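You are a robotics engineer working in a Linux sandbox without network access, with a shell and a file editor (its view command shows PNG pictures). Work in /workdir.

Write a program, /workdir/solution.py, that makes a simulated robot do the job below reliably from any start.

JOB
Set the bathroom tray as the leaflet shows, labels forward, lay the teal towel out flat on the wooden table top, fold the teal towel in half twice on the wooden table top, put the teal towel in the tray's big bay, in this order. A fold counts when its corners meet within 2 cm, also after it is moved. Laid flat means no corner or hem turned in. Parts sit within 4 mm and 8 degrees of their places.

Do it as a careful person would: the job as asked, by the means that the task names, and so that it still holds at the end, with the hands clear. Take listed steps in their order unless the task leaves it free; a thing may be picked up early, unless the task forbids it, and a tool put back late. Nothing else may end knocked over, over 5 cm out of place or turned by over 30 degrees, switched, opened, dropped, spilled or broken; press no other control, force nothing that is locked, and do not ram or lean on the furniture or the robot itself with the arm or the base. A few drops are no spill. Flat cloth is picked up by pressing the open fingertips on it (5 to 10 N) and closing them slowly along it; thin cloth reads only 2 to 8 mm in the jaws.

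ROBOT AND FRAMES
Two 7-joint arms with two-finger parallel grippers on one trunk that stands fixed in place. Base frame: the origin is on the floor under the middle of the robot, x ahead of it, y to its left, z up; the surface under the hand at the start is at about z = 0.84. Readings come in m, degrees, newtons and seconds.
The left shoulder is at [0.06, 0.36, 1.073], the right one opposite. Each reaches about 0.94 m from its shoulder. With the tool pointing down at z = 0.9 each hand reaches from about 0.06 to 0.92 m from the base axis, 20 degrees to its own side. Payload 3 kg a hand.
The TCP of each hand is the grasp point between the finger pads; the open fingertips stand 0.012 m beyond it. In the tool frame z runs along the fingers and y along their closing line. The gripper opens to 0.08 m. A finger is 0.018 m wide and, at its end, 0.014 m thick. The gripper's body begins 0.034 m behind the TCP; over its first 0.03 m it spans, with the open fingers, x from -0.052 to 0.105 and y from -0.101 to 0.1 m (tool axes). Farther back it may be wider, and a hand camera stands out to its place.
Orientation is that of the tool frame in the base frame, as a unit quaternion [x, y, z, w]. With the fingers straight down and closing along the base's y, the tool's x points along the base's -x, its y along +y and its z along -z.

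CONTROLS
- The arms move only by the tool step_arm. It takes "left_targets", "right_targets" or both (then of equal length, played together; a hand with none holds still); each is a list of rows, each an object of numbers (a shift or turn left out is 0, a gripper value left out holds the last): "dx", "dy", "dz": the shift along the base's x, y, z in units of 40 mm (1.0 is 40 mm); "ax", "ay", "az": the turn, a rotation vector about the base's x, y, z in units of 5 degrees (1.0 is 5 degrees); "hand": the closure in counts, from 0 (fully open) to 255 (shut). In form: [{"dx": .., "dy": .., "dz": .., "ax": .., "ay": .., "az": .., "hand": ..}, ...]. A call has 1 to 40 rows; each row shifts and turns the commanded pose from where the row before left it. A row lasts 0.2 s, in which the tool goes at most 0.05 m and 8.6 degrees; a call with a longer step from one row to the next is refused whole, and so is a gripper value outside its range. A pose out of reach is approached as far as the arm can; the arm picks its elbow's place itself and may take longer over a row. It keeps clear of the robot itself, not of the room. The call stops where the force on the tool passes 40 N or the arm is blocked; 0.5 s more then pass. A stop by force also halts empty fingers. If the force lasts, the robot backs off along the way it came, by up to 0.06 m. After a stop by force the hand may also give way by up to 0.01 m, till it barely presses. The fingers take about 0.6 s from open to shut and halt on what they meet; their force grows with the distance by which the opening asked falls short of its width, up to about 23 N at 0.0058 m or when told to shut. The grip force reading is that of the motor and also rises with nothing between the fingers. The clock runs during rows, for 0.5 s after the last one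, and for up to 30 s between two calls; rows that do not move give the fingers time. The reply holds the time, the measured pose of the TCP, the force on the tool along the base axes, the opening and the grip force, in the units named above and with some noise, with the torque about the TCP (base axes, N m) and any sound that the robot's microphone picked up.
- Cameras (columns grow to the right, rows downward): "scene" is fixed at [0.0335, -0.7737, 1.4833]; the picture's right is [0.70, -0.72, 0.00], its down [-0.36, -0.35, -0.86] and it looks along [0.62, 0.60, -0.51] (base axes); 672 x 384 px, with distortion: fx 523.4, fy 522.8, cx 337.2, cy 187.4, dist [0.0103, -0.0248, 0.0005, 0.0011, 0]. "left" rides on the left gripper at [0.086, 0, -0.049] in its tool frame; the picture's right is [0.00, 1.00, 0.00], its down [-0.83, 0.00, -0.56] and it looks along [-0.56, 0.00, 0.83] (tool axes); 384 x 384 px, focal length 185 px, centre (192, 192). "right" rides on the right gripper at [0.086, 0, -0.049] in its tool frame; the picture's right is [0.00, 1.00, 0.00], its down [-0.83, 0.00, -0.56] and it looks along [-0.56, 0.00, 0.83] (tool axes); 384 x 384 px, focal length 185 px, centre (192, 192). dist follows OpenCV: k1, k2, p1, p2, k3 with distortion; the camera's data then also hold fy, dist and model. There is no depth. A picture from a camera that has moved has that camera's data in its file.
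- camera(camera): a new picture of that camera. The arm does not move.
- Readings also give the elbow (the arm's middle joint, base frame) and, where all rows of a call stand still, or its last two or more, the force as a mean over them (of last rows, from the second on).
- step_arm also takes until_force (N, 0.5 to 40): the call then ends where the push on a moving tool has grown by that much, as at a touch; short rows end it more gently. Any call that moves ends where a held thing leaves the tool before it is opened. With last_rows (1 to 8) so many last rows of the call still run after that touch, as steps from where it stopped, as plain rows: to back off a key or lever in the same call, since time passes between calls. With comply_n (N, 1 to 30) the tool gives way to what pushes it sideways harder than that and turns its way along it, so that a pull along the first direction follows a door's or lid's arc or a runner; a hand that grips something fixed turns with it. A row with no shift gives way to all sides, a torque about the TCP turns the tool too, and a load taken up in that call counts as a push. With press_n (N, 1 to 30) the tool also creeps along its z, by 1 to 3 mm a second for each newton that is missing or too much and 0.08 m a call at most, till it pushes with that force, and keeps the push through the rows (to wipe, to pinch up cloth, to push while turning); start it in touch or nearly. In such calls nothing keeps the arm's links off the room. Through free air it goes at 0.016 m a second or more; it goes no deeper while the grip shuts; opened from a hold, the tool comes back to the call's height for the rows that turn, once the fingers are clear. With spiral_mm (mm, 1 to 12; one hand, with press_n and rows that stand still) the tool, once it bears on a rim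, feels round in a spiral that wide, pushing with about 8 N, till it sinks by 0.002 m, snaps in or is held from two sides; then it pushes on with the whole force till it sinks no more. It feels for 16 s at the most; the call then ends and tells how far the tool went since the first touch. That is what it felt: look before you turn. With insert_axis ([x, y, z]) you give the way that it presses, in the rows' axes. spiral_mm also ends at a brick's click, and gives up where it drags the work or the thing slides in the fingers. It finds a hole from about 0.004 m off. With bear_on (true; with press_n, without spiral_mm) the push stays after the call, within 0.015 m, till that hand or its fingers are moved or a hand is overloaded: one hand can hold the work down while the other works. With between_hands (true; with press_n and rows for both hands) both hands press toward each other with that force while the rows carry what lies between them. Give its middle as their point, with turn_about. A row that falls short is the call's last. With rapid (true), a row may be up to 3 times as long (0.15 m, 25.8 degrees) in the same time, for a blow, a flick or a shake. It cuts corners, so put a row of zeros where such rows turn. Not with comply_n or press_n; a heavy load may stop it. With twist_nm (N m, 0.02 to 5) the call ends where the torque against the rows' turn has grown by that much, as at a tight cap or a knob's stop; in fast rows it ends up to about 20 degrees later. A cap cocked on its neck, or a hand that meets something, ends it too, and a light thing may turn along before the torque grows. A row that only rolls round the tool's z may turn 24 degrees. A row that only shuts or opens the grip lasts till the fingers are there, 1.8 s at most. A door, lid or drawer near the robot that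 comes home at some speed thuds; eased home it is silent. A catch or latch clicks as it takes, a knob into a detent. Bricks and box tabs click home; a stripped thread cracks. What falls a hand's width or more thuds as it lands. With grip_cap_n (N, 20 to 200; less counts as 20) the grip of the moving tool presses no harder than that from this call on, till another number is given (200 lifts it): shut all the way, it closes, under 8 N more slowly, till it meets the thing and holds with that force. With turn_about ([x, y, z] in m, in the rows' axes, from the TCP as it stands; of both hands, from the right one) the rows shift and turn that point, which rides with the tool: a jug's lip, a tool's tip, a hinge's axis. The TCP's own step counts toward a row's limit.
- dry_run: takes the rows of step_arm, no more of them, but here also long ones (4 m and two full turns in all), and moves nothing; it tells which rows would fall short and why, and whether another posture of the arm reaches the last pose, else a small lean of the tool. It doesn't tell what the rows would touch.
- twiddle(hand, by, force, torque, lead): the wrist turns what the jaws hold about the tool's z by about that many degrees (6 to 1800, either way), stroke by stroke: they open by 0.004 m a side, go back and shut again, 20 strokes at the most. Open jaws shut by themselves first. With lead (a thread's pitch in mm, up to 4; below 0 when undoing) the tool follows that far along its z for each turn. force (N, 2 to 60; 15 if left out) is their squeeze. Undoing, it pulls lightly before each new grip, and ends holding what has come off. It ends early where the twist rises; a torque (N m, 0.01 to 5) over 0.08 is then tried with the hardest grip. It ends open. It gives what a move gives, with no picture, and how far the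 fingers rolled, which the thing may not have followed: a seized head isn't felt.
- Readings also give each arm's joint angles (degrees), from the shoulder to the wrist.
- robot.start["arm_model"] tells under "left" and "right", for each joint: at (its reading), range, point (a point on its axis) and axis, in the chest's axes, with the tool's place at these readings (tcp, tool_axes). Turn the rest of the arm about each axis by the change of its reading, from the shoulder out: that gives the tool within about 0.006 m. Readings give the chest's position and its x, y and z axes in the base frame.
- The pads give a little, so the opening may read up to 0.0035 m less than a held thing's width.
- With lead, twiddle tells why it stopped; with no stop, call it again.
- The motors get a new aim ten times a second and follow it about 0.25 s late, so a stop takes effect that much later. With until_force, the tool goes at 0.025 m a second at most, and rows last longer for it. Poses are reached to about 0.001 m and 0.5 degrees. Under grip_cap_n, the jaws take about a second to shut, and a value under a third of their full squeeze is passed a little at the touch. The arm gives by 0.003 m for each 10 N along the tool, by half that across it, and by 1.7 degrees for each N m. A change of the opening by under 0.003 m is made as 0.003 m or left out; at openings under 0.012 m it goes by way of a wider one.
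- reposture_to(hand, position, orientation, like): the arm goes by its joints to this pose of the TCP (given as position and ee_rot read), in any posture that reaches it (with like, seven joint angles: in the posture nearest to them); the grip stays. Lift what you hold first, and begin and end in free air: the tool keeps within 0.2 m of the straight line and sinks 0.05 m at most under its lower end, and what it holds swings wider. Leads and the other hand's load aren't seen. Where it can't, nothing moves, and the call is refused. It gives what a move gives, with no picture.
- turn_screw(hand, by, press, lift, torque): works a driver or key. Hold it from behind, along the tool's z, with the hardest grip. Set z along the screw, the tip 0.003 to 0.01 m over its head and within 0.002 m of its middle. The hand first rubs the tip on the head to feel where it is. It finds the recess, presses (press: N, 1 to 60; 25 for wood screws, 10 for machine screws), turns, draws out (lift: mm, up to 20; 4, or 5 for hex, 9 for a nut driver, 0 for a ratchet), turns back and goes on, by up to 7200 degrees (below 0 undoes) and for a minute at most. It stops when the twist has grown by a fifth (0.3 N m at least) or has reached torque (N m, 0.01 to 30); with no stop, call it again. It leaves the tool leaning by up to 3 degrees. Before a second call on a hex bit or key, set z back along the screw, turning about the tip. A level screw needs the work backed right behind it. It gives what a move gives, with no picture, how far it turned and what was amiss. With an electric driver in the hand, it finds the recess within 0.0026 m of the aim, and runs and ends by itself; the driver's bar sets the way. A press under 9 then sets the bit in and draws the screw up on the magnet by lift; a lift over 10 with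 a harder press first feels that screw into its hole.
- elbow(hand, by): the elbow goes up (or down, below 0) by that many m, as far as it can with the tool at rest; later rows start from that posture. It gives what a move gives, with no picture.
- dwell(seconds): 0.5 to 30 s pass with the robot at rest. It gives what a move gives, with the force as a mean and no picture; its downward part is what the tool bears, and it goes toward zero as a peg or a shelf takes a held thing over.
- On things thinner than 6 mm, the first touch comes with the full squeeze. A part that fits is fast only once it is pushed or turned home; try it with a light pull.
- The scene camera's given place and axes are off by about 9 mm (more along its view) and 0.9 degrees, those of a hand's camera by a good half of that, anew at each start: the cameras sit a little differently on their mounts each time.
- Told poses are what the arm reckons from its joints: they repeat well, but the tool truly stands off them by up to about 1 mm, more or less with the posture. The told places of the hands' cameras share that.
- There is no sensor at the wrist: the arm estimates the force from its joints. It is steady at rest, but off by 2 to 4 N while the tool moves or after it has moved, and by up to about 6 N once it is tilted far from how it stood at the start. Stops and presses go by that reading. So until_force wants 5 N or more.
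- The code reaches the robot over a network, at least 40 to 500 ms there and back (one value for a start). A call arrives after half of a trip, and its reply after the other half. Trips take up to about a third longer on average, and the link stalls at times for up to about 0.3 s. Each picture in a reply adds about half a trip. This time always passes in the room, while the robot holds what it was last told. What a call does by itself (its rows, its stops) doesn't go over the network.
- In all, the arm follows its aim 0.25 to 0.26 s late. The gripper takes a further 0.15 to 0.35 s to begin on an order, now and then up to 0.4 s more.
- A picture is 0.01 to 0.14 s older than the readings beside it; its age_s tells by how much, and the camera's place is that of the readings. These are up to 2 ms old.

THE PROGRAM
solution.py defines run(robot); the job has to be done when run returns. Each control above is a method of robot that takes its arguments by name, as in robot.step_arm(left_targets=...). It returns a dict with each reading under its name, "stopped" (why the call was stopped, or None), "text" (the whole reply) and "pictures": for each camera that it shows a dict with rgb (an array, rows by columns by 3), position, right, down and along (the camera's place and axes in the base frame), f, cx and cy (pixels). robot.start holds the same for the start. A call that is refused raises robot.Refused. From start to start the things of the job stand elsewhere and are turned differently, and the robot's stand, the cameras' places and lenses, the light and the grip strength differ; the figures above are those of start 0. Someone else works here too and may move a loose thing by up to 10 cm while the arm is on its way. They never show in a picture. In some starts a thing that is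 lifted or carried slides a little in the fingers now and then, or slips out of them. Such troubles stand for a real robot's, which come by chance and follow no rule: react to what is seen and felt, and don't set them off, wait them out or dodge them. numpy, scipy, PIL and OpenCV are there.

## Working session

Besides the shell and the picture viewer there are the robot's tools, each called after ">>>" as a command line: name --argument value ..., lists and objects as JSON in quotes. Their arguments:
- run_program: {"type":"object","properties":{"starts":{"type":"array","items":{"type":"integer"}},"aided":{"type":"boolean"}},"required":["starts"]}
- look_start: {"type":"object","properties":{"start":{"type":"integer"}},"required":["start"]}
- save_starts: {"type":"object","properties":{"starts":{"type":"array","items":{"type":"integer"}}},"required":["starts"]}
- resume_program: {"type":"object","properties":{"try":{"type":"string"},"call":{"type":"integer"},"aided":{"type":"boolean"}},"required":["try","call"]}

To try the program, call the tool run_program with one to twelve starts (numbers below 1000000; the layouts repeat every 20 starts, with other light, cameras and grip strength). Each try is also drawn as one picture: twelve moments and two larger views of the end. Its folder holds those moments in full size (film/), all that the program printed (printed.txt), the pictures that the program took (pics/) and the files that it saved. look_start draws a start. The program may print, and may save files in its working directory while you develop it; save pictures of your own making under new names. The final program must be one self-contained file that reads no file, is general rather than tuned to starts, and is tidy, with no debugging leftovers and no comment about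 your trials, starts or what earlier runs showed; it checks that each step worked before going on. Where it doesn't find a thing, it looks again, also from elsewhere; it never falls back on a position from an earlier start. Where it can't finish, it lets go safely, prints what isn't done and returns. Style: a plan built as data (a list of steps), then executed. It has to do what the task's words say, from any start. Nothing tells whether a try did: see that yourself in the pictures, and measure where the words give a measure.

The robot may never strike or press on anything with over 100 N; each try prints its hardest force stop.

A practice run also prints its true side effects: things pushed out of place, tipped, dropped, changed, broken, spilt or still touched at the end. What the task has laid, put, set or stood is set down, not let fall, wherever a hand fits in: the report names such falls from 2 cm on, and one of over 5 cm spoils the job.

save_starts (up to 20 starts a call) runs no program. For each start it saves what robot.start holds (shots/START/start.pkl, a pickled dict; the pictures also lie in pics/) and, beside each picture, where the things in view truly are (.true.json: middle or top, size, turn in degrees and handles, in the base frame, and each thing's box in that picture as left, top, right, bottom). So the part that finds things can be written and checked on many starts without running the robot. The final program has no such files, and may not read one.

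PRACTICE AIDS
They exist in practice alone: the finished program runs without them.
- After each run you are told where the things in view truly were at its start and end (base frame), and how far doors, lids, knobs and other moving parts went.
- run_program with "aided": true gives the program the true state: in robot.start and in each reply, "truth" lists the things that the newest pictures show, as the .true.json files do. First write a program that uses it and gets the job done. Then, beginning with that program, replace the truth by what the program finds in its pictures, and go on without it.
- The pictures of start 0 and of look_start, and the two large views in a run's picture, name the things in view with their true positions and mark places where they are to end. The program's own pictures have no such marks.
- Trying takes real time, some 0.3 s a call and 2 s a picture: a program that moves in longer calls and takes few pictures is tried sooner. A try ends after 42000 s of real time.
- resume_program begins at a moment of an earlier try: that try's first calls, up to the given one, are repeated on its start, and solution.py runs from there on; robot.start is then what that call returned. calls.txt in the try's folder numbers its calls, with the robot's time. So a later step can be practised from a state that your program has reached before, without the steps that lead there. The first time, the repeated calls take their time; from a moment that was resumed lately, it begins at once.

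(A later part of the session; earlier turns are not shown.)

```bash
cd /workdir; cat dev/see.py; cat dev/find.py
```

```text
def disc(radius, corners=32):
    angles = np.arange(corners) * 2 * np.pi / corners
    return radius * np.c_[np.cos(angles), np.sin(angles)]


def slab(length, width, rounding=0.002):
    """The outline of a rectangle with rounded corners."""
    arc = turned(disc(rounding, 16), 11.25)
    return arc + np.sign(arc) * [length / 2 - rounding, width / 2 - rounding]


def solid(*levels):
    """The corners of a convex body that has these outlines at these heights."""
    return np.vstack([np.c_[outline, np.full(len(outline), z)] for outline, z in levels])


def placed(points, place):
    """The points of a thing that stands at this place: x, y, z and turn."""
    return np.c_[turned(points[:, :2], place[3]), points[:, 2]] + place[:3]


def ramp(values, low, high):
    return np.clip((values - low) / (high - low), 0.0, 1.0)


TABLE_TONES = np.array([0.12, -0.26, 5.15])

# How surely a pixel has a colour, by its redness, blueness and brightness against the table's wood.
COLOURS = {
    "orange": lambda red, blue, light: ramp(red, 0.08, 0.18) * np.maximum(
        ramp(blue, -0.35, -0.75) * ramp(light, -1.5, -1.0), ramp(blue, 0.05, -0.05) * ramp(light, -0.3, -0.1)),
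    "green": lambda red, blue, light: ramp(red, -0.2, -0.55) * ramp(blue, 0.1, -0.05),
    "pink": lambda red, blue, light: ramp(red - 0.25 * blue, -0.05, 0.08) * ramp(blue, 0.08, 0.26) * ramp(light, -1.7, -1.2),
    "blue": lambda red, blue, light: ramp(blue, 0.3, 0.55) * ramp(red, 0.2, 0.05),
    "yellow": lambda red, blue, light: ramp(blue + 3 * red, -0.12, -0.4) * ramp(red, -0.3, -0.15) * ramp(blue, -0.08, -0.25) * ramp(light, -1.3, -0.8),
    "white": lambda red, blue, light: ramp(blue - red, 0.1, 0.3) * ramp(abs(red + 0.08), 0.2, 0.1) * ramp(blue, 0.45, 0.35) * ramp(light, -0.9, -0.3),
    "label": lambda red, blue, light: ramp(blue, -0.02, 0.12) * ramp(abs(red + 0.05), 0.25, 0.12) * ramp(light, -1.9, -1.4),
    "teal": lambda red, blue, light: ramp(red, -0.15, -0.55) * ramp(blue, -0.15, 0.0) * ramp(blue, 0.5, 0.4),
    "brown": lambda red, blue, light: ramp(red + 0.4 * blue, 0.05, 0.18) * ramp(light, -0.1, -0.4),
}


class View:
    """A picture of a hand's camera, with the pose of that hand and the error of the camera's mount."""

    def __init__(self, picture, tcp, tool, opening, mount):
        self.rgb = picture["rgb"].astype(np.float32)
        self.focal = picture["f"]
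        self.centre = np.array([picture["cx"], picture["cy"]]) - 0.5
        self.told_origin = np.array(picture["position"], float)
        self.told_axes = np.array([picture["right"], picture["down"], picture["along"]], float).T
        self.tcp, self.tool = np.array(tcp, float), tool
        self.set_mount(mount)
        self.opening = opening
        self.free = ~self.hand_mask(opening)
        logs = np.log(cv2.GaussianBlur(self.rgb, (0, 0), 0.6) + 4.0)
        tones = np.dstack([logs[..., 0] - logs[..., 1], logs[..., 2] - logs[..., 1], logs[..., 1]])
        wood = self.free & np.all(np.abs(tones - TABLE_TONES) < [0.1, 0.16, 0.6], 2)
        table = np.median(tones[wood], 0) if wood.sum() > 2000 else TABLE_TONES
        gain = np.clip(TABLE_TONES[1] / table[1], 0.85, 1.4)
        self.tones = (tones - table) * [gain, gain, 1.0]
        smooth = np.where(self.free[..., None], cv2.GaussianBlur(np.sqrt(self.rgb), (0, 0), 0.6), np.float32("nan"))
        self.slopes = [cv2.Sobel(smooth, -1, *order, scale=1 / 8) for order in ((1, 0), (0, 1))]

    def colour(self, *names):
        """How surely each pixel has one of these colours; not a number where the hand hides it."""
        sure = np.max([COLOURS[name](*np.moveaxis(self.tones, 2, 0)) for name in names], 0)
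        return np.where(self.free, sure, np.nan)

    def set_mount(self, mount):
        self.origin = self.told_origin + self.told_axes @ mount[:3]
        self.axes = self.told_axes @ Rotation.from_rotvec(mount[3:]).as_matrix()

    def pixels(self, points):
        local = (points - self.origin) @ self.axes
        return self.centre + self.focal * local[..., :2] / np.maximum(local[..., 2:], 1e-3)

    def points(self, pixels, z):
        """Where the rays of these pixels meet the level z."""
        flat = (np.asarray(pixels, float) - self.centre) / self.focal
        rays = np.concatenate([flat, np.ones_like(flat[..., :1])], -1) @ self.axes.T
        return self.origin + rays * (z - self.origin[2]) / np.minimum(rays[..., 2:], -1e-3)

    def mask(self, *solids):
        covered = np.zeros(self.rgb.shape[:2], np.uint8)
        for corners in solids:
            hull = cv2.convexHull(np.clip(self.pixels(corners), -1e4, 1e4).astype(np.float32))
            cv2.fillConvexPoly(covered, np.round(hull * 16).astype(np.int32), 1, shift=4)
        return covered > 0

    def hand_mask(self, opening):
        tip = slab(0.024, 0.021) + [0.0, opening / 2 + 0.007]
        root = slab(0.030, 0.026) + [0.0, opening / 2 + 0.020]
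        fingers = [solid((tip, 0.014), (tip, -0.010)), solid((tip, 0.0), (root, -0.020), (root, -0.036))]
        parts = fingers + [f * [1, -1, 1] for f in fingers] + [solid((slab(0.05, 0.22), -0.030), (slab(0.05, 0.22), -0.07))]
        return self.mask(*(self.tcp + part @ self.tool.T for part in parts))

    def sample(self, image, pixels):
        """The image at these pixels; not a number outside it."""
        pixels = np.asarray(pixels, np.float32)
        return cv2.remap(image.astype(np.float32), pixels[..., 0], pixels[..., 1], cv2.INTER_LINEAR,
                         borderValue=(math.nan,) * 3)

    def outline(self, solids, spacing=3.0):
        """Points of the solids that lie on their joint silhouette, and its outward normals in the picture."""
        flats = [self.pixels(corners).astype(np.float32) for corners in solids]
        hulls = [cv2.convexHull(flat, returnPoints=False)[:, 0] for flat in flats]
        points, normals = [], []
        for corners, flat, hull in zip(solids, flats, hulls):
            sides = flat[np.roll(hull, -1)] - flat[hull]
            lengths = np.maximum(np.linalg.norm(sides, axis=1), 1e-6)
            ends = np.cumsum(lengths)
            stops = np.linspace(0.0, ends[-1], int(np.clip(ends[-1] / spacing, 12, 300)), endpoint=False)
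            k = np.searchsorted(ends, stops)
            share = (1.0 - (ends[k] - stops) / lengths[k])[:, None]
            near, far = hull[k], np.roll(hull, -1)[k]
            depth = np.maximum((corners - self.origin) @ self.axes[:, 2], 1e-3)[:, None]
            share = share * depth[near] / (share * depth[near] + (1 - share) * depth[far])
            spots = corners[near] * (1 - share) + corners[far] * share
            bare = np.ones(len(spots), bool)
            for other, other_hull in zip(flats, hulls):
                if other is not flat:
                    bare &= [cv2.pointPolygonTest(other[other_hull], tuple(p), True) < -1.0 for p in self.pixels(spots)]
            points.append(spots[bare])
            normals.append((sides[k][:, ::-1] * [1, -1] / lengths[k, None])[bare])
        return np.vstack(points), np.vstack(normals)

    def edges(self, image, points, normals, reach):
        """Near each point, the pixel where the image falls most steeply along the normal, and that fall."""
        steps = np.arange(-reach - 1.5, reach + 1.6, 0.5)
        start = self.pixels(points)
        line = start[:, None] + steps[:, None] * normals[:, None]
        aside = normals[:, None, ::-1] * [1, -1]
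        profile = sum(self.sample(image, line + k * aside) for k in (-1, 0, 1)) / 3
        fall = profile[:, :-4] - profile[:, 4:]
        seen = np.isfinite(fall).all(1)
        fall = np.nan_to_num(fall)
        best = np.argmax(fall[:, 1:-1] * (1.0 - 0.3 * (steps[3:-3] / reach) ** 2), 1) + 1
        before, peak, after = (fall[np.arange(len(best)), best + k] for k in (-1, 0, 1))
        nudge = np.clip(0.5 * (after - before) / np.maximum(2 * peak - before - after, 1e-6), -1, 1)
        return start + (steps[best + 2] + 0.5 * nudge)[:, None] * normals, np.where(seen, np.maximum(peak, 0.0), 0.0), seen


TRAY_OUTLINE = slab(0.28, 0.30, 0.008)
BAY_OUTLINE = slab(0.264, 0.192) + [0.0, -0.046]
TRAY_FLOOR, STRIP_TOP, TRAY_RIM = 0.006, 0.0275, 0.030
STRIP_Y = 0.0985
HOLES = ((0.110, 0.017), (0.068, 0.017), (0.026, 0.017), (-0.028, 0.028))
CAP, LABEL_BAND, LABEL_HALF_ARC = disc(0.011), (0.0303, 0.0677), 68
BOTTLE_TINTS = {"orange": (0.6, -1.0), "green": (-1.2, -0.4), "pink": (1.8, 0.8)}
RIM_WEIGHT = {"orange": 0.5, "green": 0.7, "pink": 0.7, "blue": 0.5, "yellow": 1.5, "white": 0.5}
PAD_SIDE, PAD_TIP = 0.0091, 0.0092


@dataclass(frozen=True, eq=False)
class Part:
    """A part of the set. A bottle's turn is the way that its label faces."""
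    name: str
    kind: str
    colour: str
    size: tuple  # length, width and height
    face: float  # the height at which its top edge shows
    grip: float  # the height of the TCP over its foot when it is held
    seat: tuple  # its place in the tray's frame, as the leaflet shows it
    sink: float  # how deep it goes into its seat

    @property
    def outline(self):
        return disc(self.size[0] / 2) if self.kind != "bar" else slab(*self.size[:2], 0.007)

    @property
    def height(self):
        return self.size[2]

    @property
    def top(self):
        """The height of the middle of its upper side."""
        return 0.0105 if self is DISH else self.height

    @property
    def held(self):
        """Its width between the fingers."""
        return 0.022 if self.kind == "bottle" else self.size[1]

    @property
    def opening(self):
        return self.held + (0.018 if self.height > 0.05 else 0.014)

    def solids(self, place, lowest=0.0):
        levels = [((self.outline, lowest), (self.outline, self.height))]
        if self.kind == "bottle":
            levels = [((self.outline, lowest), (self.outline, 0.071), (CAP, 0.077)), ((CAP, 0.077), (CAP, self.face))]
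        return [placed(solid(*level), place) for level in levels]

    def marks(self, view, place, hidden):
        """Points on those of the part's edges that show well in this view, and their normals in the picture."""
        def ring(outline, z):
            return view.outline([placed(solid((outline, z)), place)], 2.5)

        def only(mark, keep):
            return mark[0][keep], mark[1][keep]

        tops = {"bottle": CAP, "cup": disc(0.0232), "bar": slab(self.size[0] - 0.0012, self.size[1] - 0.001, 0.007)}
        marks = [ring(tops.get(self.kind, self.outline), self.face)]
        if self.kind in ("bottle", "cup"):
            wall = view.outline(self.solids(place), 2.5)
            marks.append(only(wall, (wall[0][:, 2] > place[2] + 0.025) & (wall[0][:, 2] < place[2] + 0.094)))
        for z in LABEL_BAND if self.kind == "bottle" else ():
            arc = ring(self.outline, z)
            marks.append(only(arc, (arc[0] - place[:3])[:, :2] @ unit((view.origin - place[:3])[:2]) > 0.006))
        points, normals = (np.vstack(both) for both in zip(*marks))
        return only((points, normals), view.sample(hidden, view.pixels(points)[None])[0] < 0.5)

    def colour_in(self, view):
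        """How surely each pixel shows this part, with its label or its inside."""
        own = view.colour(self.colour)
        if self.kind == "bottle":
            return np.maximum(own, view.colour("label"))
        if self.kind == "cup":
            blobs = cv2.morphologyEx(np.uint8(own > 0.4), cv2.MORPH_CLOSE, np.ones((5, 5)))
            for blob in cv2.findContours(blobs, cv2.RETR_EXTERNAL, cv2.CHAIN_APPROX_SIMPLE)[0]:
                cv2.fillConvexPoly(blobs, cv2.convexHull(blob), 1)
            return np.maximum(own, cv2.erode(blobs, np.ones((3, 3))))
        return own


ORANGE, GREEN, PINK = (
    Part(f"{colour} bottle", "bottle", colour, (0.032, 0.032, 0.096), 0.095, 0.092, (x, STRIP_Y, TRAY_FLOOR, 180.0), 0.0215)
    for colour, (x, _) in zip(("orange", "green", "pink"), HOLES))
DISH = Part("soap dish", "bar", "white", (0.072, 0.046, 0.020), 0.020, 0.022, (-0.1038, STRIP_Y, 0.0225, 90.0), 0.005)
SOAP = Part("soap", "bar", "yellow", (0.052, 0.030, 0.020), 0.0178, 0.0232, (-0.1038, STRIP_Y, 0.033, 90.0), 0.0095)
MUG = Part("mug", "cup", "blue", (0.054, 0.054, 0.082), 0.082, 0.076, (HOLES[3][0], STRIP_Y, TRAY_FLOOR, 0.0), 0.0215)
COVER = Part("mug cover", "lid", "white", (0.060, 0.060, 0.016), 0.016, 0.016, (HOLES[3][0], STRIP_Y, 0.076, 0.0), 0.012)
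PARTS = (ORANGE, GREEN, PINK, MUG, SOAP, DISH, COVER)


def local(points, place):
    """The points in the frame of a thing that stands at this place."""
    return placed(np.atleast_2d(points) - place[:3], (0.0, 0.0, 0.0, -place[3]))


def depth_inside(outline, xy):
    """How far the point lies inside the outline; negative outside."""
    return cv2.pointPolygonTest(np.float32(outline * 1000), (xy[0] * 1000.0, xy[1] * 1000.0), True) / 1000


class Chart:
    """A grid over a level patch of the room, for looking at pictures as from straight above."""

    def __init__(self, low, high, cell):
        self.low, self.cell = np.array(low, float), cell
        self.xy = np.stack(np.meshgrid(*(np.arange(a, b, cell) for a, b in zip(low, high)), indexing="ij"), -1)

    def of(self, view, image, z):
        return view.sample(image, view.pixels(np.dstack([self.xy, np.full(self.xy.shape[:2], z)])))

    def place(self, index):
        return self.low + np.asarray(index) * self.cell

    def mask(self, outline):
        covered = np.zeros(self.xy.shape[:2], np.uint8)
        cv2.fillPoly(covered, [np.round((outline - self.low)[:, ::-1] / self.cell * 16).astype(np.int32)], 1, shift=4)
        return covered > 0


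def spot_tray(view):
    """The tray's rough place, or None: a brown frame of its size with dark holes along one side."""
    chart, stencil = Chart((0.1, -0.6), (1.0, 0.6), 0.003), Chart((-0.225, -0.225), (0.226, 0.226), 0.003)
    brown = np.nan_to_num(chart.of(view, view.colour("brown"), TABLE + STRIP_TOP), nan=0.4)
    scores = []
    for turn in range(-44, 45, 4):
        inner, frame, outer = (stencil.mask(turned(slab(0.28 + k, 0.30 + k), turn)) for k in (-0.04, 0.0, 0.03))
        template = (frame & ~inner) / (frame & ~inner).sum() - (outer & ~frame) / (outer & ~frame).sum()
        match = cv2.filter2D(brown, -1, template.astype(np.float32), borderType=cv2.BORDER_CONSTANT)
        scores.append((match.max(), *chart.place(np.unravel_index(match.argmax(), match.shape)), TABLE, turn))
    return np.array(max(scores)[1:]) if max(scores)[0] > 0.45 else None


def pad_marks(view):
    """Points on the outer edges and tips of the dark finger pads, and their normals in the picture."""
    half, spread = view.opening / 2, np.linspace(0.0, 1.0, 6)
    side = np.c_[np.full(6, 0.009), np.full(6, half + PAD_SIDE), 0.007 - 0.010 * spread]
    tip = np.c_[np.full(6, 0.009), half + 0.002 + 0.005 * spread, np.full(6, PAD_TIP)]
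    points = np.vstack([side, side * [1, -1, 1], tip, tip * [1, -1, 1]])
    return view.tcp + points @ view.tool.T, np.repeat([[1.0, 0.0], [-1.0, 0.0], [0.0, -1.0], [0.0, -1.0]], 6, 0)


def fit_tray(views, tray, mount=None, reaches=(20, 12, 6, 4, 3, 2)):
    """Fits the tray's place to its edges, and the camera's mount too if a guess of it is given.

    Returns the place, the mount and the share of the holes' rims that was met."""
    rims = [solid((disc(radius) + [x, STRIP_Y], STRIP_TOP)) for x, radius in HOLES]
    frame = solid((TRAY_OUTLINE, 0.001), (TRAY_OUTLINE, TRAY_RIM - 0.002))
    x = np.r_[tray[0], tray[1], tray[3], 0.0, 0.0, [] if mount is None else mount]
    scale = np.r_[0.001, 0.001, 0.3, 1.0, 1.0, [0.001] * 3, [0.003] * 3][:len(x)]
    darks = [-np.log(view.rgb[..., 1] + 15.0) for view in views]
    images = [(np.where(view.free & (view.colour("white", "blue", "pink", "green") < 0.3), dark, np.nan), view.colour("brown"))
              for view, dark in zip(views, darks)]

    def adopt(x):
        for view in views if mount is not None else ():
            view.set_mount(x[5:])
        return np.array([x[0], x[1], TABLE, x[2]])

    def errors(x):
        place = adopt(x)
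        gaps = [np.sum((view.pixels(points if kind == "pad" else placed(points, place)) - found) * normals, 1)
                + {"rim": x[3], "frame": x[4], "pad": x[3]}[kind] for view, kind, points, normals, found, _ in marks]
        return np.concatenate([gap * mark[5] for gap, mark in zip(gaps, marks)] + [x[3:] / scale[3:] / 5])

    for reach in reaches:
        place, marks, in_sight = adopt(x), [], 0
        for view, dark, (rim_image, frame_image) in zip(views, darks, images):
            shapes = [("frame", frame_image, min(1.0, reach / 14) ** 2, view.outline([placed(frame, place)], 5.0))]
            if reach <= 6:
                shapes += [("rim", rim_image, 1.0, view.outline([placed(rim, place)], 2.0)) for rim in rims]
            if reach <= 4 and mount is not None:
                shapes.append(("pad", np.maximum(dark, -4.3), 1.0, pad_marks(view)))
            for kind, image, weight, (points, normals) in shapes:
                found, fall, seen = view.edges(image, points, normals, 2 * reach if kind == "pad" else reach)
                clear = fall > 0.12
                in_sight += seen.sum() * (kind == "rim")
                marks.append((view, kind, (points if kind == "pad" else local(points, place))[clear], normals[clear],
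                              found[clear], math.sqrt(weight) * np.minimum(fall[clear] / 0.4, 1.0)))
        x = optimize.least_squares(errors, x, loss="cauchy", f_scale=reach / 6, x_scale=scale, max_nfev=15).x
    on_rim = np.concatenate([np.full(len(mark[2]), mark[1] == "rim") for mark in marks])
    met = np.sum(np.abs(errors(x)[:len(on_rim)][on_rim]) < 0.5)
    return adopt(x), x[5:], met / max(in_sight, 60)


def spot_part(views, part, chart, base, hidden):
    """The likeliest few rough places of the part on the chart.

    For each view, hidden marks the pixels that other things take up."""
    size = np.abs(part.outline).max() + 0.02
    size -= size % chart.cell
    stencil = Chart((-size, -size), (size + 1e-4, size + 1e-4), chart.cell)
    top = CAP if part.kind == "bottle" else part.outline
    levels = [(top, 1.0), (part.outline, 0.75), (part.outline, 0.4)] if part.height > 0.05 else [(top, 1.0)]
    images = [[np.where(mask, np.nan, image) for image in (view.colour(part.colour), part.colour_in(view))]
              for view, mask in zip(views, hidden)]

    def layer(which, share):
        seen = np.array([chart.of(view, image[which], base + share * part.height) for view, image in zip(views, images)])
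        return (np.nansum(seen, 0) + 0.003) / (np.isfinite(seen).sum(0) + 0.01)

    def mean_over(image, mask):
        return cv2.filter2D(np.float32(image), -1, np.float32(mask / mask.sum()))

    layers = [layer(int(part.kind == "cup" or share < 0.7), share) for _, share in levels]
    turns, matches = range(0, 180, 10) if part.kind == "bar" else [0], []
    for turn in turns:
        match = np.mean([mean_over(image, stencil.mask(turned(outline, turn)))
                         for image, (outline, _) in zip(layers, levels)], 0)
        if len(levels) == 1:
            inside = stencil.mask(turned(top, turn))
            match -= mean_over(layers[0], ndimage.binary_dilation(inside, iterations=round(0.008 / chart.cell)) & ~inside)
        matches.append(match)
    best, places = np.max(matches, 0), []
    while len(places) < 4 and best.max() > 0.3:
        index = np.unravel_index(best.argmax(), best.shape)
        places.append(np.r_[chart.place(index), base, turns[np.argmax([match[index] for match in matches])]])
        best[np.linalg.norm(chart.xy - places[-1][:2], axis=2) < 0.018] = 0.0
    return places


def likeness(views, part, place, hidden):
    """How well the part's silhouette at this place sets its colour off from what is around it, from 0 to 1."""
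    sums = np.zeros((2, 2))
    for view, mask in zip(views, hidden):
        whole, inside = (view.mask(*part.solids(place, lowest)) for lowest in (0.0, 0.3 * part.height))
        around = ndimage.binary_dilation(whole, iterations=6) & ~ndimage.binary_dilation(whole, iterations=1)
        for k, (zone, image) in enumerate(((inside, part.colour_in(view)), (around, view.colour(part.colour)))):
            values = image[zone & view.free & ~mask]
            sums[k] += values.sum(), len(values)
    return sums[0, 0] / (sums[0, 1] + 30) - sums[1, 0] / (sums[1, 1] + 10)


class Template:
    """The edges by which a part at about this place is known in these views: sharp ones, and the rim of its colour."""

    def __init__(self, views, part, place, hidden, lowest=0.0):
        self.sharp = [(view, *part.marks(view, place, mask)) for view, mask in zip(views, hidden)]
        self.rims = [(view, *view.outline(part.solids(place, lowest), 2.5), np.where(mask, np.nan, part.colour_in(view)))
                     for view, mask in zip(views, hidden)]

    def scores(self, moved):
        """How sharp the edges are, and how well the colour's rim is met, for each of the ways in which the points are moved."""
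        sharp, rim = [], []
        for view, points, normals in self.sharp:
            if len(points):
                pixels = view.pixels(moved(points))
                slope = sum(view.sample(view.slopes[k], pixels) * normals[:, k, None] for k in (0, 1))
                sharp.append(np.nan_to_num(np.sqrt(np.linalg.norm(slope, axis=2) + 0.05), nan=0.4))
        for view, points, normals, colour in self.rims:
            pixels = view.pixels(moved(points))
            rim.append(np.nan_to_num(view.sample(colour, pixels - 1.5 * normals) - view.sample(colour, pixels + 1.5 * normals), nan=0.2))
        rim = np.hstack(rim)
        sharp = np.hstack([np.zeros((len(rim), 5)), *sharp])
        return sharp.mean(1), rim.mean(1)


def grid(*ticks):
    return np.stack(np.meshgrid(*ticks, indexing="ij"), -1).reshape(-1, len(ticks))


def fit_part(views, part, place, hidden, window=0.012):
    """Shifts and turns the part to where its edges best meet those of the pictures; also tells how sharp they are."""
    place = place.copy()
    for step, count in ((0.001, round(window / 0.001)), (0.0005, 3), (0.0002, 3)):
        ticks = np.arange(-count, count + 1) * step
        shifts, template = grid(ticks, ticks, [0.0]), Template(views, part, place, hidden, 0.25 * part.height)
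        options = []
        for turn in np.arange(-3, 4) * step * 2000 if part.kind == "bar" else [0.0]:
            sharp, rim = template.scores(lambda points: placed(points - place[:3], (*place[:3], turn)) + shifts[:, None])
            score = sharp + RIM_WEIGHT[part.colour] * rim - 2e-4 * np.linalg.norm(shifts, axis=1) - 1e-7 * abs(turn)
            options.append((score.max(), sharp[score.argmax()], *shifts[score.argmax()], turn))
        place += max(options)[2:]
    return place, max(options)[1]


def fit_held(view, part, place, facing):
    """How far the foot of a held part hangs from this place, after it may have slid down and swung in the fingers."""
    template = Template([view], part, place, [np.zeros_like(view.free)])
    pivot, across = place[2] + part.grip, left_of(facing)
    spread = np.array([0.02, 0.01, 0.002] if part.height > 0.05 else [0.0, 0.0, 0.003])
    best, slides = np.zeros(4), np.arange(-0.002, 0.0161, 0.001)

    def moved(points, options):
        share = (pivot - points[:, 2]) / part.grip
        along, aside, shift, slide = options.T[..., None]
        level = (along * share + shift)[..., None] * facing + (aside * share)[..., None] * across
        return points + np.dstack([level, np.broadcast_to(-slide, level.shape[:2])])

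    for scale, counts_ in ((1.0, (5, 3, 1)), (0.2, (3, 3, 2))):
        ticks = [np.unique(np.linspace(-1, 1, 2 * count + 1) * scale * size) for count, size in zip(counts_, spread)]
        options = best + grid(*ticks, slides if scale == 1.0 else np.arange(-2, 3) * 0.0005)
        sharp, rim = template.scores(lambda points: moved(points, options))
        best = options[np.argmax(sharp + RIM_WEIGHT[part.colour] * rim - np.abs(options) @ [4.0, 4.0, 15.0, 4.0])]
    return moved(place[None, :3], best[None])[0, 0] - place[:3]


def label_band(view, part, place, hidden):
    """For each degree round the bottle: how squarely the camera sees it, how much it looks like paper, and its tint."""
    outward = disc(1.0, 360)
    wall = np.array([np.c_[place[:2] + 0.016 * outward, np.full(360, place[2] + z)]
                     for z in np.linspace(LABEL_BAND[0] + 0.004, LABEL_BAND[1] - 0.005, 12)])
    sight = view.origin - wall[6]
    layers = np.dstack([view.colour("label") - view.colour(part.colour), view.tones[..., :2] @ BOTTLE_TINTS[part.colour]])
    band = view.sample(np.where(hidden[..., None], np.nan, layers), view.pixels(wall))
    seen = np.isfinite(band).all(2)
    paper, tint = (np.where(seen[..., None], band, 0.0).sum(0) / np.maximum(seen.sum(0), 1)[:, None]).T
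    facing = np.sum(sight[:, :2] * outward, 1) / np.linalg.norm(sight, axis=1)
    return np.maximum(facing - 0.2, 0.0) / np.linalg.norm(sight, axis=1) * (seen.sum(0) >= 8), paper, tint


def label_heading(views, part, place, hidden):
    """The way that the bottle's label faces, and whether an upright edge of it was seen squarely."""
    angles = np.arange(360.0)
    bands = [label_band(view, part, fit_part([view], part, place, [mask], 0.003)[0], mask) for view, mask in zip(views, hidden)]
    votes = sum(weight * (paper - 0.15) for weight, paper, _ in bands)
    match = np.sign(LABEL_HALF_ARC - np.abs(wrap(angles[:, None] - angles))) @ votes
    rough = heading(disc(1.0, 360)[match >= match.max() - 0.02 * np.abs(votes).sum()].sum(0))
    edges = {-1: [], 1: []}
    for (weight, _, tint), side in itertools.product(bands, edges):
        step = side * sum(np.roll(tint, -k) - np.roll(tint, k) for k in range(1, 11)) / 10
        weight = np.minimum(np.roll(weight, 10), np.roll(weight, -10))
        offset = wrap(angles - rough - side * LABEL_HALF_ARC)
        best = np.argmax(ndimage.gaussian_filter1d(step * (weight > 0.05), 2.0, mode="wrap") * (np.abs(offset) <= 25))
        if step[best] > 0.2 and weight[best] > 0.3 and abs(offset[best]) < 25:
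            edges[side].append((offset[best], weight[best] ** 2))
    offsets = [np.average([o for o, _ in seen], weights=[w for _, w in seen]) for seen in edges.values() if seen]
    return (rough + np.mean(offsets), True) if offsets else (rough, False)
```

```bash
cd /workdir; cat dev/room.py; cat dev/tray.py
```

```text
def shell(x, y, up, spacing):
    """Points on the faces of a box, in the tool frame; up counts from the TCP toward the wrist."""
    ticks = [np.linspace(a, b, math.ceil((b - a) / spacing) + 1) for a, b in (x, y, up)]
    grid = np.stack(np.meshgrid(*ticks, indexing="ij"), -1)
    face = np.ones(grid.shape[:3], bool)
    face[1:-1, 1:-1, 1:-1] = False
    return grid[face] * [1, 1, -1]


HAND_BODY = np.vstack([
    shell((-0.021, 0.021), (-0.103, 0.103), (0.034, 0.055), 0.016),
    shell((-0.027, 0.027), (-0.103, 0.103), (0.065, 0.085), 0.016),
    shell((-0.033, 0.033), (-0.103, 0.103), (0.10, 0.18), 0.018),
    shell((-0.052, -0.03), (-0.02, 0.02), (0.038, 0.056), 0.014),
    shell((0.03, 0.11), (-0.018, 0.018), (0.045, 0.09), 0.016),
    solid(*((disc(0.039 if up < 0.12 else 0.046, 16), -up) for up in np.arange(0.07, 0.21, 0.015)))])


def hand_points(*openings):
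    """Points on the hand with its fingers at these openings, in the tool frame."""
    finger = np.vstack([shell((-0.009, 0.009), (0.0, 0.014), (-FINGERTIP, 0.008), 0.007),
                        shell((-0.011, 0.011), (0.006, 0.026), (0.018, 0.034), 0.011)])
    return np.vstack([HAND_BODY] + [(finger + [0.0, opening / 2, 0.0]) * [1, side, 1] for opening in openings for side in (1, -1)])


def block(place, size, rounding=0.0):
    """An upright prism with rounded corners that stands at this place."""
    return np.array([place[0], place[1], place[2] + size[2] / 2, *towards(place[3]), *np.divide(size, 2), rounding])


def clearance(points, blocks):
    """The least distance of the points from the blocks, up to 0.02 m."""
    least, low, high = 0.02, points.min(0), points.max(0)
    for x, y, z, cos, sin, half_x, half_y, half_z, rounding in blocks:
        span = np.array([abs(cos) * half_x + abs(sin) * half_y, abs(sin) * half_x + abs(cos) * half_y, half_z]) + least
        if np.any(low > (x, y, z) + span) or np.any(high < (x, y, z) - span):
            continue
        dx, dy, dz = (points - (x, y, z)).T
        over_x = np.maximum(np.abs(cos * dx + sin * dy) - half_x + rounding, 0.0)
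        over_y = np.maximum(np.abs(cos * dy - sin * dx) - half_y + rounding, 0.0)
        beside = np.maximum(np.hypot(over_x, over_y) - rounding, 0.0)
        least = min(least, np.hypot(beside, np.maximum(np.abs(dz) - half_z, 0.0)).min())
    return least


def pose_clearance(p, points, blocks):
    return clearance(p[:3] + points @ tool_axes(p).T, blocks)


def reachable(hand, p):
    if wrist_distance(hand, p) > WRIST_REACH + 0.003:
        return False
    bend, turn = wrist_angles(hand, p)
    return bend >= 12.0 and -200.0 <= turn <= 116.0


def leg_is_free(hand, a, b, points, blocks, margin):
    stops = math.ceil(np.linalg.norm((b - a)[:3]) / 0.015 + np.linalg.norm((b - a)[3:]) / 9.0)
    return all(wrist_distance(hand, p) <= WRIST_REACH + 0.008 and pose_clearance(p, points, blocks) >= margin
               for p in np.linspace(a, b, stops + 1)[1:])


def bends(start, goal, load, blocks, stops):
    """The stops on the shortest level way on which the load, given by points about its place, keeps clear."""
    nodes = np.vstack([start, stops, goal])
    lengths = np.zeros((len(nodes), len(nodes)))
    for (i, a), (j, b) in itertools.combinations(enumerate(nodes), 2):
        length = np.linalg.norm(b - a)
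        line = np.c_[np.linspace(a, b, math.ceil(length / 0.01) + 1), np.zeros(math.ceil(length / 0.01) + 1)]
        room = clearance((line[:, None] + load).reshape(-1, 3), blocks)
        lengths[i, j] = (room >= 0.0045) * (length + 0.02 + 10.0 * max(0.012 - room, 0.0))
    before = csgraph.dijkstra(lengths, directed=False, indices=0, return_predecessors=True)[1]
    way, node = [], before[-1]
    while node > 0:
        way, node = [nodes[node]] + way, before[node]
    return way


def route(hand, start, goal, points, blocks, load=None, stops=None):
    """The poses of the lowest free way from start to goal, or None. A load is carried round things by way of the stops."""
    margin = 0.009 if load is None else 0.004
    ends = [min(margin, pose_clearance(p, points, blocks) - 0.001) for p in (start, goal)]
    for level in np.arange(min(start[2], goal[2]), max(start[2], goal[2], 1.12) + 0.02, 0.02):
        first, last = (shifted(p, dz=max(level - p[2], 0.0)) for p in (start, goal))
        ways = [[]]
        if load is not None:
            ways = [bends(first[:2], last[:2], load + [0.0, 0.0, level], blocks, stops)]
            ways += sorted(stops[:, None], key=lambda way: np.linalg.norm(way - [start[:2], goal[:2]], axis=1).sum())[:10]
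        for way in ways:
            middle = [np.r_[xy, level, between[3:]] for xy, between in zip(way, np.linspace(first, last, len(way) + 2)[1:])]
            path = [start, first, *middle, last, goal]
            margins = [ends[0], *[max(min(ends), 0.003)] * (len(middle) + 1), ends[1]]
            if all(leg_is_free(hand, a, b, points, blocks, least) for a, b, least in zip(path, path[1:], margins)):
                return [b for a, b in zip(path, path[1:]) if np.any(a != b)] or [goal]
    return None


# Place and size in the tray's frame: its walls and its strip.
TRAY_BLOCKS = (((-0.136, 0.0, 0.0), (0.008, 0.30, TRAY_RIM)), ((0.136, 0.0, 0.0), (0.008, 0.30, TRAY_RIM)),
               ((0.0, -0.146, 0.0), (0.28, 0.008, TRAY_RIM)), ((0.0, 0.101, 0.0), (0.28, 0.098, TRAY_RIM)))
# What the hands keep out of beside the tray: the scale's pan, its body, the tub and the laundry in it.
KEEP_OUT = (((0.264, 0.269, 0.206), (0.324, 0.334, 0.02), 0.0), ((0.264, 0.269, 0.19), (0.29, 0.30, 0.02), 0.0),
            ((0.261, 0.27, 0.0), (0.24, 0.21, 0.16), 0.01),
            ((-0.046, 0.301, 0.0), (0.27, 0.22, 0.098), 0.01), ((-0.04, 0.31, 0.0), (0.2, 0.16, 0.14), 0.05))


REST = {"left": pose((0.34, 0.50), 1.18, -10.0), "right": pose((0.34, -0.50), 1.18, 10.0)}
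LOOK_DOWN = (-34.0, 0.0)
# From where each camera looks at the tray: the TCP's place in the tray's frame, its height and its yaw.
TRAY_VIEWS = {"left": (((-0.04, 0.0), 1.08, 0.0), ((0.0, 0.03), 1.10, -100.0), ((0.03, -0.06), 1.10, -185.0)),
              "right": (((-0.03, -0.05), 1.09, 10.0), ((0.02, -0.06), 1.10, 130.0), ((-0.05, 0.05), 1.04, 80.0))}
# The yaws and heights from which the left camera faces the two edges of a label that is turned forward.
LABEL_VIEWS = ((65.0, 1.0), (-60.0, 1.08))


class Eyes:
    """Takes pictures with the hands' cameras and keeps what is known of the errors of their mounts."""

    def __init__(self, arms):
        self.arms = arms
        self.mounts = {}

    def look(self, hand):
        picture = self.arms.call("camera", camera=hand)["pictures"][hand]
        return View(picture, self.arms.now[hand + "_position"], self.arms.axes(hand), self.arms.width(hand),
                    self.mounts.get(hand, np.zeros(6)))


@dataclass
class Hold:
    """A pose in which a hand holds a part, with the room that it takes and the loose parts that are in its way."""
    pose: np.ndarray
    sweep: np.ndarray
    blockers: list
    cost: float


@dataclass
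class Transfer:
    """How a hand takes a part at one place and sets it down at another."""
    hand: str
    part: Part
    goal: np.ndarray
    take: Hold
    put: Hold
    cost: float
    slides: bool = False

    @property
    def blockers(self):
        return [part for part in PARTS if part in self.take.blockers + self.put.blockers]



def backed(p, distance=None):
    """The pose, drawn back along the fingers; by default till they are clear of what they held."""
    if distance is None:
        distance = 0.04 if np.linalg.norm(p[4:]) > 10.0 else 0.075
    return shifted(p, *(-tool_axes(p)[:, 2] * distance))


def part_block(part, place):
    return block(place, part.size, 0.005 if part.kind == "bar" else part.size[0] / 2)


class TraySetter:
    """Finds the tray and the parts, and sets each part into its seat."""

    def __init__(self, arms, eyes):
        self.arms, self.eyes = arms, eyes
        self.tray = self.first_tray = None
        self.places = {}
        self.busy = None
        self.way_back = []

    # What is where

    def on_tray(self, place):
        return np.r_[placed(np.array([place[:3]], float), self.tray)[0], place[3] + self.tray[3]]

    def seat(self, part):
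        return self.on_tray(part.seat)

    def is_on_strip(self, place):
        return local(place[:3], self.tray)[0, 1] > 0.06

    def floor_under(self, part, xy):
        if np.linalg.norm(xy[:2] - self.seat(part)[:2]) < 0.012:
            return self.seat(part)[2]
        return TABLE + TRAY_FLOOR * (depth_inside(TRAY_OUTLINE, local(np.r_[xy[:2], 0.0], self.tray)[0]) > 0.0)

    def is_seated(self, part):
        error = self.places[part] - self.seat(part)
        turn = {"bottle": wrap(error[3]), "bar": wrap(error[3], 180.0)}.get(part.kind, 0.0)
        return np.linalg.norm(error[:3]) < 0.003 and abs(turn) <= 4.5

    def blocks(self, without=(), tray=True):
        if self.tray is None:
            return []
        blocks = [block((*placed(np.array([at]), self.first_tray)[0], self.first_tray[3]), size, rounding)
                  for at, size, rounding in KEEP_OUT]
        blocks += [block(self.on_tray((*at, 0.0)), size) for at, size in TRAY_BLOCKS if tray]
        return blocks + [part_block(part, place) for part, place in self.places.items() if part not in without]

    def hidden(self, views, part, place=None):
        """For each view, the pixels of the other parts that may hide this one or be taken for it."""
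        def matters(view, other, there):
            if place is None or other.colour == part.colour:
                return True
            nearer = np.linalg.norm((there - view.origin[[0, 1, 2, 2]])[:2]) < np.linalg.norm(place[:2] - view.origin[:2])
            return there[2] > place[2] + 0.002 or nearer and there[2] + other.height > place[2] + 0.4 * part.height + 0.015

        return [view.mask(*(corners for other, there in self.places.items() if other is not part and matters(view, other, there)
                            for corners in other.solids(there))) for view in views]

    def locate(self, views, part, near=None, span=0.13):
        """Looks for the part in these views, all over or near a place; tells whether it was found."""
        if near is None:
            chart, base = Chart(self.tray[:2] + (-0.19, -0.42), self.tray[:2] + (0.26, 0.15), 0.002), TABLE + 0.003
        else:
            chart, base = Chart(near[:2] - span, near[:2] + span + 0.002, 0.002), near[2]
        fits, guesses = [], [] if near is None else [near]
        if span:
            guesses += spot_part(views, part, chart, base, self.hidden(views, part, near))
        for place in guesses:
            bonus = 0.1 * (place is near)
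            place = np.r_[place[:2], self.floor_under(part, place), place[3]]
            hidden = self.hidden(views, part, place)
            place, sharpness = fit_part(views, part, place, hidden, 0.012 if span else 0.003)
            like = likeness(views, part, place, hidden)
            if like > 0.4 and like + sharpness > 1.35:
                fits.append((like + sharpness + bonus, len(fits), place, hidden, like, sharpness))
        if not fits:
            return False
        place, hidden = max(fits)[2:4]
        self.fits = fits
        if part.kind == "bottle":
            place[3], seen = label_heading(views, part, place, hidden)
            if not seen and near is not None and np.linalg.norm(place[:2] - near[:2]) < 0.01:
                place[3] = near[3]
            self.fitted(part, place, seen)
            for hole in map(self.seat, (ORANGE, GREEN, PINK)):
                if np.linalg.norm(place[:2] - hole[:2]) < 0.008:
                    place[:2] = hole[:2]
        self.places[part] = place
        return True

    def confirm(self, hand, part):
        """Looks for the part from where the hand is; from a low side view, only at its known place."""
        return self.locate([self.eyes.look(hand)], part, self.places[part], 0.13 * (np.linalg.norm(self.arms.pose(hand)[4:]) < 15))

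    # Moving about

    def use(self, hand):
        """Gets the other hand out of the way."""
        if self.busy not in (None, hand):
            self.go(self.busy, REST[self.busy], 0.08)
        self.busy = hand

    def go(self, hand, goal, opening):
        way = route(hand, self.arms.pose(hand), goal, hand_points(max(opening, self.arms.width(hand))), self.blocks())
        if way is None:
            raise Setback(f"the {hand} hand has no free way")
        self.arms.travel({hand: way}, opening=opening, rest=1)
        self.arms.check(hand, goal)

    def view_tray(self, hand):
        """Pictures of the tray from several sides; they give its place and the error of this camera's mount."""
        self.use(hand)
        views = []
        if hand == "left":
            for xy in ((0.50, 0.06), (0.50, -0.15), (0.50, 0.27)):
                self.go(hand, in_reach(hand, pose(xy if self.tray is None else self.tray[:2] - (0.0, 0.05), 1.17, 0.0, LOOK_DOWN)), 0.08)
                views = [self.eyes.look(hand)]
                tray = spot_tray(views[0])
                if tray is not None:
                    break
            else:
                raise Setback("the tray was not found")
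            self.tray = tray
            self.first_tray = tray if self.first_tray is None else self.first_tray
        for xy, z, yaw in TRAY_VIEWS[hand]:
            at = self.on_tray((*xy, 0.0, yaw))
            self.go(hand, in_reach(hand, pose(at, z, at[3])), 0.08)
            views.append(self.eyes.look(hand))
        tray, mount, met = fit_tray(views, self.tray, self.eyes.mounts.get(hand, np.zeros(6)))
        if met < 0.6:
            raise Setback("the tray's holes were not made out")
        self.tray, self.eyes.mounts[hand] = tray, mount
        if np.linalg.norm(tray[:2] - self.first_tray[:2]) < 0.02:
            self.first_tray = tray
        return views

    def survey(self):
        """Finds the tray and all the parts."""
        views, known = self.view_tray("left"), self.places
        self.places = {}
        for part in PARTS:
            if not (part in known and self.locate(views, part, known[part], 0.0) or self.locate(views, part)):
                raise Setback(f"the {part.name} was not found")

    # Planning

    def holds(self, hand, part, place, pitch, offsets, on_top=False):
        """The holds on the part at this place, by their yaw against its turn; on its top, the fingers are shut."""
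        on_strip = self.is_on_strip(place)
        under = [other for other, there in self.places.items() if np.linalg.norm(there[:2] - place[:2]) < 0.01]
        loose = [other for other in self.places if other not in (part, *under) and not self.is_on_strip(self.places[other])]
        fixed = self.blocks((part, *loose, *under), tray=not on_strip or pitch > 0)
        points, found = hand_points(0.0) if on_top else hand_points(part.held, part.opening), {}
        z = place[2] + (part.top + FINGERTIP if on_top else part.grip)
        for offset in offsets:
            yaw = easy_yaw(hand, place, place[3] + offset)
            p = pose(place[:2] - 0.004 * (pitch > 40) * towards(yaw), z, yaw, pitch * towards(yaw))
            way = [p, (p + backed(p)) / 2, backed(p), shifted(p, dz=0.028)]
            if not all(reachable(hand, q) for q in way):
                continue
            sweep = np.vstack([q[:3] + points @ tool_axes(q).T for q in way])
            rooms = {other: clearance(sweep, [part_block(other, self.places[other])]) for other in loose}
            blockers = [other for other in loose if rooms[other] < 0.004]
            room = min([clearance(sweep, fixed)] + [rooms[other] for other in loose if other not in blockers])
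            if room >= 0.003:
                bend, turn = wrist_angles(hand, p)
                strain = abs(turn + 45.0) / 400 + max(abs(turn + 45.0) - 135.0, 0.0) / 20 + max(24.0 - bend, 0.0) / 12
                found[offset] = Hold(p, sweep, blockers, 4e4 * max(0.012 - room, 0.0) ** 2 + strain)
        return found

    def plan(self, part, goal, hands, pitches=(0,), any_turn=False):
        """The best transfer of the part to the goal, or None."""
        place, options = self.places[part], []
        offsets = (0, 180) if part.kind == "bar" else range(0, 360, 15)
        for (rank, hand), pitch in itertools.product(enumerate(hands), pitches):
            puts = self.holds(hand, part, goal, pitch, offsets)
            takes = self.holds(hand, part, place, pitch, offsets if puts else ())
            for (offset, take), (other, put) in itertools.product(takes.items(), puts.items()):
                turn = put.pose[3] - take.pose[3]
                cost = take.cost + put.cost + 1.0 * rank + 3.0 * len({*take.blockers, *put.blockers}) + pitch / 30
                cost += (abs(turn) + abs(take.pose[3] - self.arms.pose(hand)[3])) / 300
                if part.kind == "bottle":
                    cost += abs(abs(wrap(offset - 180)) - 45) / 120 + abs(wrap(other - offset)) / 10
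                if any_turn or part.kind != "bottle" or other == offset:
                    options.append(Transfer(hand, part, np.r_[goal[:3], place[3] + turn], take, put, cost))
        return min(options, key=lambda option: option.cost, default=None)

    def onward(self, part):
        """The transfer that takes the part toward its seat.

        The scale leaves no room over the far holes: a bottle goes into the near hole first, and on with the hand leaning."""
        if part.kind != "bottle":
            return self.plan(part, self.seat(part), ("right", "left"))
        place, near_hole = self.places[part], self.seat(PINK)
        pitches = (0, 25, 35, 40, 45, 50) if self.is_on_strip(place) else (0,)
        if self.is_on_strip(place) and abs(wrap(place[3] - near_hole[3])) < 20.0:
            transfer = self.plan(part, self.seat(part), HANDS, pitches)
            if transfer:
                return transfer
        if any(other is not part and np.linalg.norm(there[:2] - near_hole[:2]) < 0.01 for other, there in self.places.items()):
            raise Setback(f"the {part.name} cannot be brought to its hole any more")
        return self.plan(part, near_hole, HANDS, pitches, any_turn=True)

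    def aside(self, part, needs):
        """A transfer of the part to a spot in or beside the bay where it is clear of the first need, and of the others if it can be."""
        others = [part_block(other, there) for other, there in self.places.items() if other is not part]
        spots = []
        for x, y in itertools.product(np.linspace(-0.09, 0.09, 7), (-0.19, *np.linspace(-0.10, 0.01, 5))):
            spot = self.on_tray((x, y, TRAY_FLOOR * (y > -0.15), part.seat[3]))
            rooms = [min(clearance(hold.sweep, [part_block(part, spot)]) for hold in (need.take, need.put)) for need in needs]
            elbow_room = clearance(placed(solid((part.outline, 0.01)), spot), others)
            if all(room >= 0.012 for room in rooms[:1]) and elbow_room >= 0.008:
                cost = 2.0 * sum(room < 0.012 for room in rooms) + 2.5 * (y < -0.15) - 80 * elbow_room
                spots.append((cost + 4 * np.linalg.norm(spot[:2] - self.places[part][:2]), x, y, spot))
        hands = sorted(HANDS, key=lambda hand: hand != self.busy)
        options = [(cost + transfer.cost, k, transfer) for k, (cost, _, _, spot) in enumerate(sorted(spots)[:6])
                   if (transfer := self.plan(part, spot, hands, any_turn=True))]
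        return min(options)[2] if options else None

    def slide(self, part):
        """A slide that frees a flat part from beside a wall, or None."""
        place, options = self.places[part], []
        hand = min(HANDS, key=lambda hand: hand != self.busy)
        offsets = (0, 180) if part.kind == "bar" else range(0, 360, 45)
        body, blocks = solid((part.outline, 0.01)), self.blocks([part])
        takes = self.holds(hand, part, place, 0, range(0, 360, 30), on_top=True)
        for distance, angle in itertools.product((0.015, 0.03), range(0, 360, 45)):
            goal = place + [*(distance * towards(self.tray[3] + angle)), 0.0, 0.0]
            if min(clearance(placed(body, place + share * (goal - place)), blocks) for share in (0.5, 1.0)) < 0.002:
                continue
            grips = self.holds(hand, part, goal, 0, offsets).values()
            for (offset, put), grip in itertools.product(self.holds(hand, part, goal, 0, takes, on_top=True).items(), grips):
                cost = sum(hold.cost + 3.0 * len(hold.blockers) for hold in (takes[offset], put, grip)) + 20 * distance
                options.append(Transfer(hand, part, goal, takes[offset], put, cost, slides=True))
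        return min(options, key=lambda option: option.cost, default=None)

    def next_transfer(self, part):
        """What to move next so that the part gets into its seat: the part itself, or what is in its way."""
        later = [self.onward(other) for other in (DISH, SOAP) if other is not part and not self.is_seated(other)]
        transfer, moved = self.onward(part) or self.aside(part, []), part
        for _ in range(3):
            if transfer is None and moved.height < 0.05:
                transfer = self.slide(moved)
            if transfer is None:
                break
            if not transfer.blockers:
                return transfer
            moved = transfer.blockers[0]
            transfer = self.aside(moved, [need for need in (transfer, *later) if need])
        raise Setback(f"no grip on the {part.name} was found")

    def way(self, transfer, take, put):
        """The poses by which the part, held at the first pose, comes to just over the second, or None."""
        part, place = transfer.part, self.places[transfer.part]
        start, over = (shifted(p, dz=part.sink * self.is_on_strip(at) + 0.008) for p, at in ((take, place), (put, transfer.goal)))
        if self.is_on_strip(place) and self.is_on_strip(transfer.goal):
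            return [start, over]
        load = placed(solid(*((part.outline[::2], z) for z in (0.0, min(part.height, 0.07)))), place) - take[:3]
        stops = np.array([self.on_tray((x, y, 0.0, 0.0))[:2] for x in np.linspace(-0.135, 0.135, 7) for y in (0.08, 0.02, -0.045, -0.11)])
        points = np.vstack([hand_points(part.held), load @ tool_axes(take)])
        way = route(transfer.hand, shifted(start, dz=0.004), shifted(over, dz=0.006), points, self.blocks([part]), load, stops)
        return way and [shifted(start, dz=0.004), *way, over]

    # Doing

    def approach(self, wanted):
        """Brings a hand over what is to be moved next and makes sure of its place from there."""
        transfer = self.next_transfer(wanted)
        for _ in range(5):
            hand, part = transfer.hand, transfer.part
            if hand not in self.eyes.mounts:
                self.view_tray(hand)
            self.use(hand)
            self.go(hand, backed(transfer.take.pose), part.opening)
            if not self.confirm(hand, part):
                self.survey()
            before, transfer = transfer, self.next_transfer(wanted)
            change = transfer.take.pose - before.take.pose
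            if (transfer.hand, transfer.part) == (hand, part) and np.linalg.norm(change[:3]) < 0.012 and np.abs(change[3:]).max() < 35:
                break
        return transfer

    def take(self, transfer):
        hand, part, at = transfer.hand, transfer.part, transfer.take.pose
        self.arms.move({hand: [backed(at, 0.04), backed(at, 0.028)]}, step=0.03)
        if self.arms.move({hand: at}, step=0.005, until_force=8)["stopped"]:
            raise Setback(f"the fingers met something at the {part.name}")
        self.arms.grip([hand], [(part.opening + 2 * part.held) / 3, 0.0])
        if abs(self.arms.width(hand) - part.held) > 0.005:
            raise Setback(f"the {part.name} is not in the fingers")

    def carry(self, transfer):
        """Takes the part to just over its goal and returns the pose at which it will stand there."""
        hand, part, held_at = transfer.hand, transfer.part, self.arms.pose(transfer.hand)
        error = held_at - transfer.take.pose
        put = shifted(transfer.put.pose, *(error[:2] @ towards(held_at[3]) * towards(transfer.put.pose[3])), error[2])
        way = self.way(transfer, held_at, put)
        if way is None:
            raise Setback(f"the {part.name} has no free way")
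        self.way_back = [held_at, *way]
        self.arms.move({hand: way}, step=0.03, rest=1)
        self.arms.check(hand, way[-1])
        self.inhand(transfer, self.eyes.look(hand))
        return put

    def drag(self, transfer):
        """Slides the part along under the shut fingertips."""
        hand, at = transfer.hand, transfer.take.pose
        self.arms.move({hand: shifted(at, dz=0.008)}, step=0.03, opening=0.0, rest=2)
        self.arms.move({hand: shifted(at, dz=-0.005)}, step=0.002, until_force=6)
        self.arms.move({hand: self.arms.pose(hand) + transfer.put.pose - at}, step=0.005, press_n=6)
        self.places[transfer.part] = transfer.goal
        self.arms.move({hand: backed(transfer.put.pose)}, step=0.03)
        self.arms.grip([hand], transfer.part.opening)

    def set_down(self, transfer, put):
        hand, part = transfer.hand, transfer.part
        sink = part.sink * self.is_on_strip(transfer.goal)
        for nudge in [(0.0, 0.0)] + [radius * towards(put[3] + a) for radius in (0.0014, 0.003) for a in (0, 180, 90, 270)]:
            self.arms.move({hand: shifted(put, *nudge, sink + 0.004)}, step=0.01)
            self.arms.move({hand: shifted(put, *nudge, -0.002)}, step=0.002, until_force=6)
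            self.landed(transfer, put, nudge)
            if not sink or self.arms.pose(hand)[2] - put[2] < 0.55 * sink:
                break
        else:
            raise Setback(f"the {part.name} does not go into its place")
        self.arms.grip([hand], [part.held + 0.004, part.opening])
        self.places[part], self.way_back = transfer.goal, []
        self.arms.move({hand: backed(self.arms.pose(hand))}, step=0.03, rest=1)

    def inspect(self, hand, part):
        """Makes sure of where the part stands after it was set down."""
        place = self.places[part]
        if part.kind == "bottle" and self.is_on_strip(place):
            self.use("left")
            views = []
            for yaw, z in sorted(LABEL_VIEWS, key=lambda view: abs(view[0] - self.arms.pose("left")[3])):
                yaw += self.tray[3]
                self.go("left", in_reach("left", pose(place[:2] - 0.05 * towards(yaw), z, yaw)), 0.08)
                views.append(self.eyes.look("left"))
            found = self.locate(views, part, place, 0.0)
        else:
            found = self.confirm(hand, part)
        if not found:
            self.survey()

    def let_go(self):
        """After a setback: puts back what the hand still holds and draws the hand clear."""
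        hand, way, self.way_back = self.busy, self.way_back, []
        if way and self.arms.width(hand) > 0.015:
            nearest = np.argmin([self.arms.miss(hand, p)[0] for p in way[1:]]) + 1
            self.arms.move({hand: way[nearest:0:-1]}, step=0.02)
            self.arms.move({hand: way[0]}, step=0.003, until_force=6)
        self.arms.grip([hand], min(max(self.arms.width(hand) + 0.012, 0.036), 0.08))
        if self.arms.pose(hand)[2] < 0.99:
            self.arms.move({hand: backed(self.arms.pose(hand))}, step=0.02, rest=1)

    def set(self, part):
        """Sets the part into its seat."""
        for _ in range(8):
            if self.is_seated(part):
                return
            transfer = self.approach(part)
            if transfer.slides:
                self.drag(transfer)
            else:
                self.take(transfer)
                self.set_down(transfer, self.carry(transfer))
            self.inspect(transfer.hand, transfer.part)
        if not self.is_seated(part):
            raise Setback(f"the {part.name} does not sit as it should")
```

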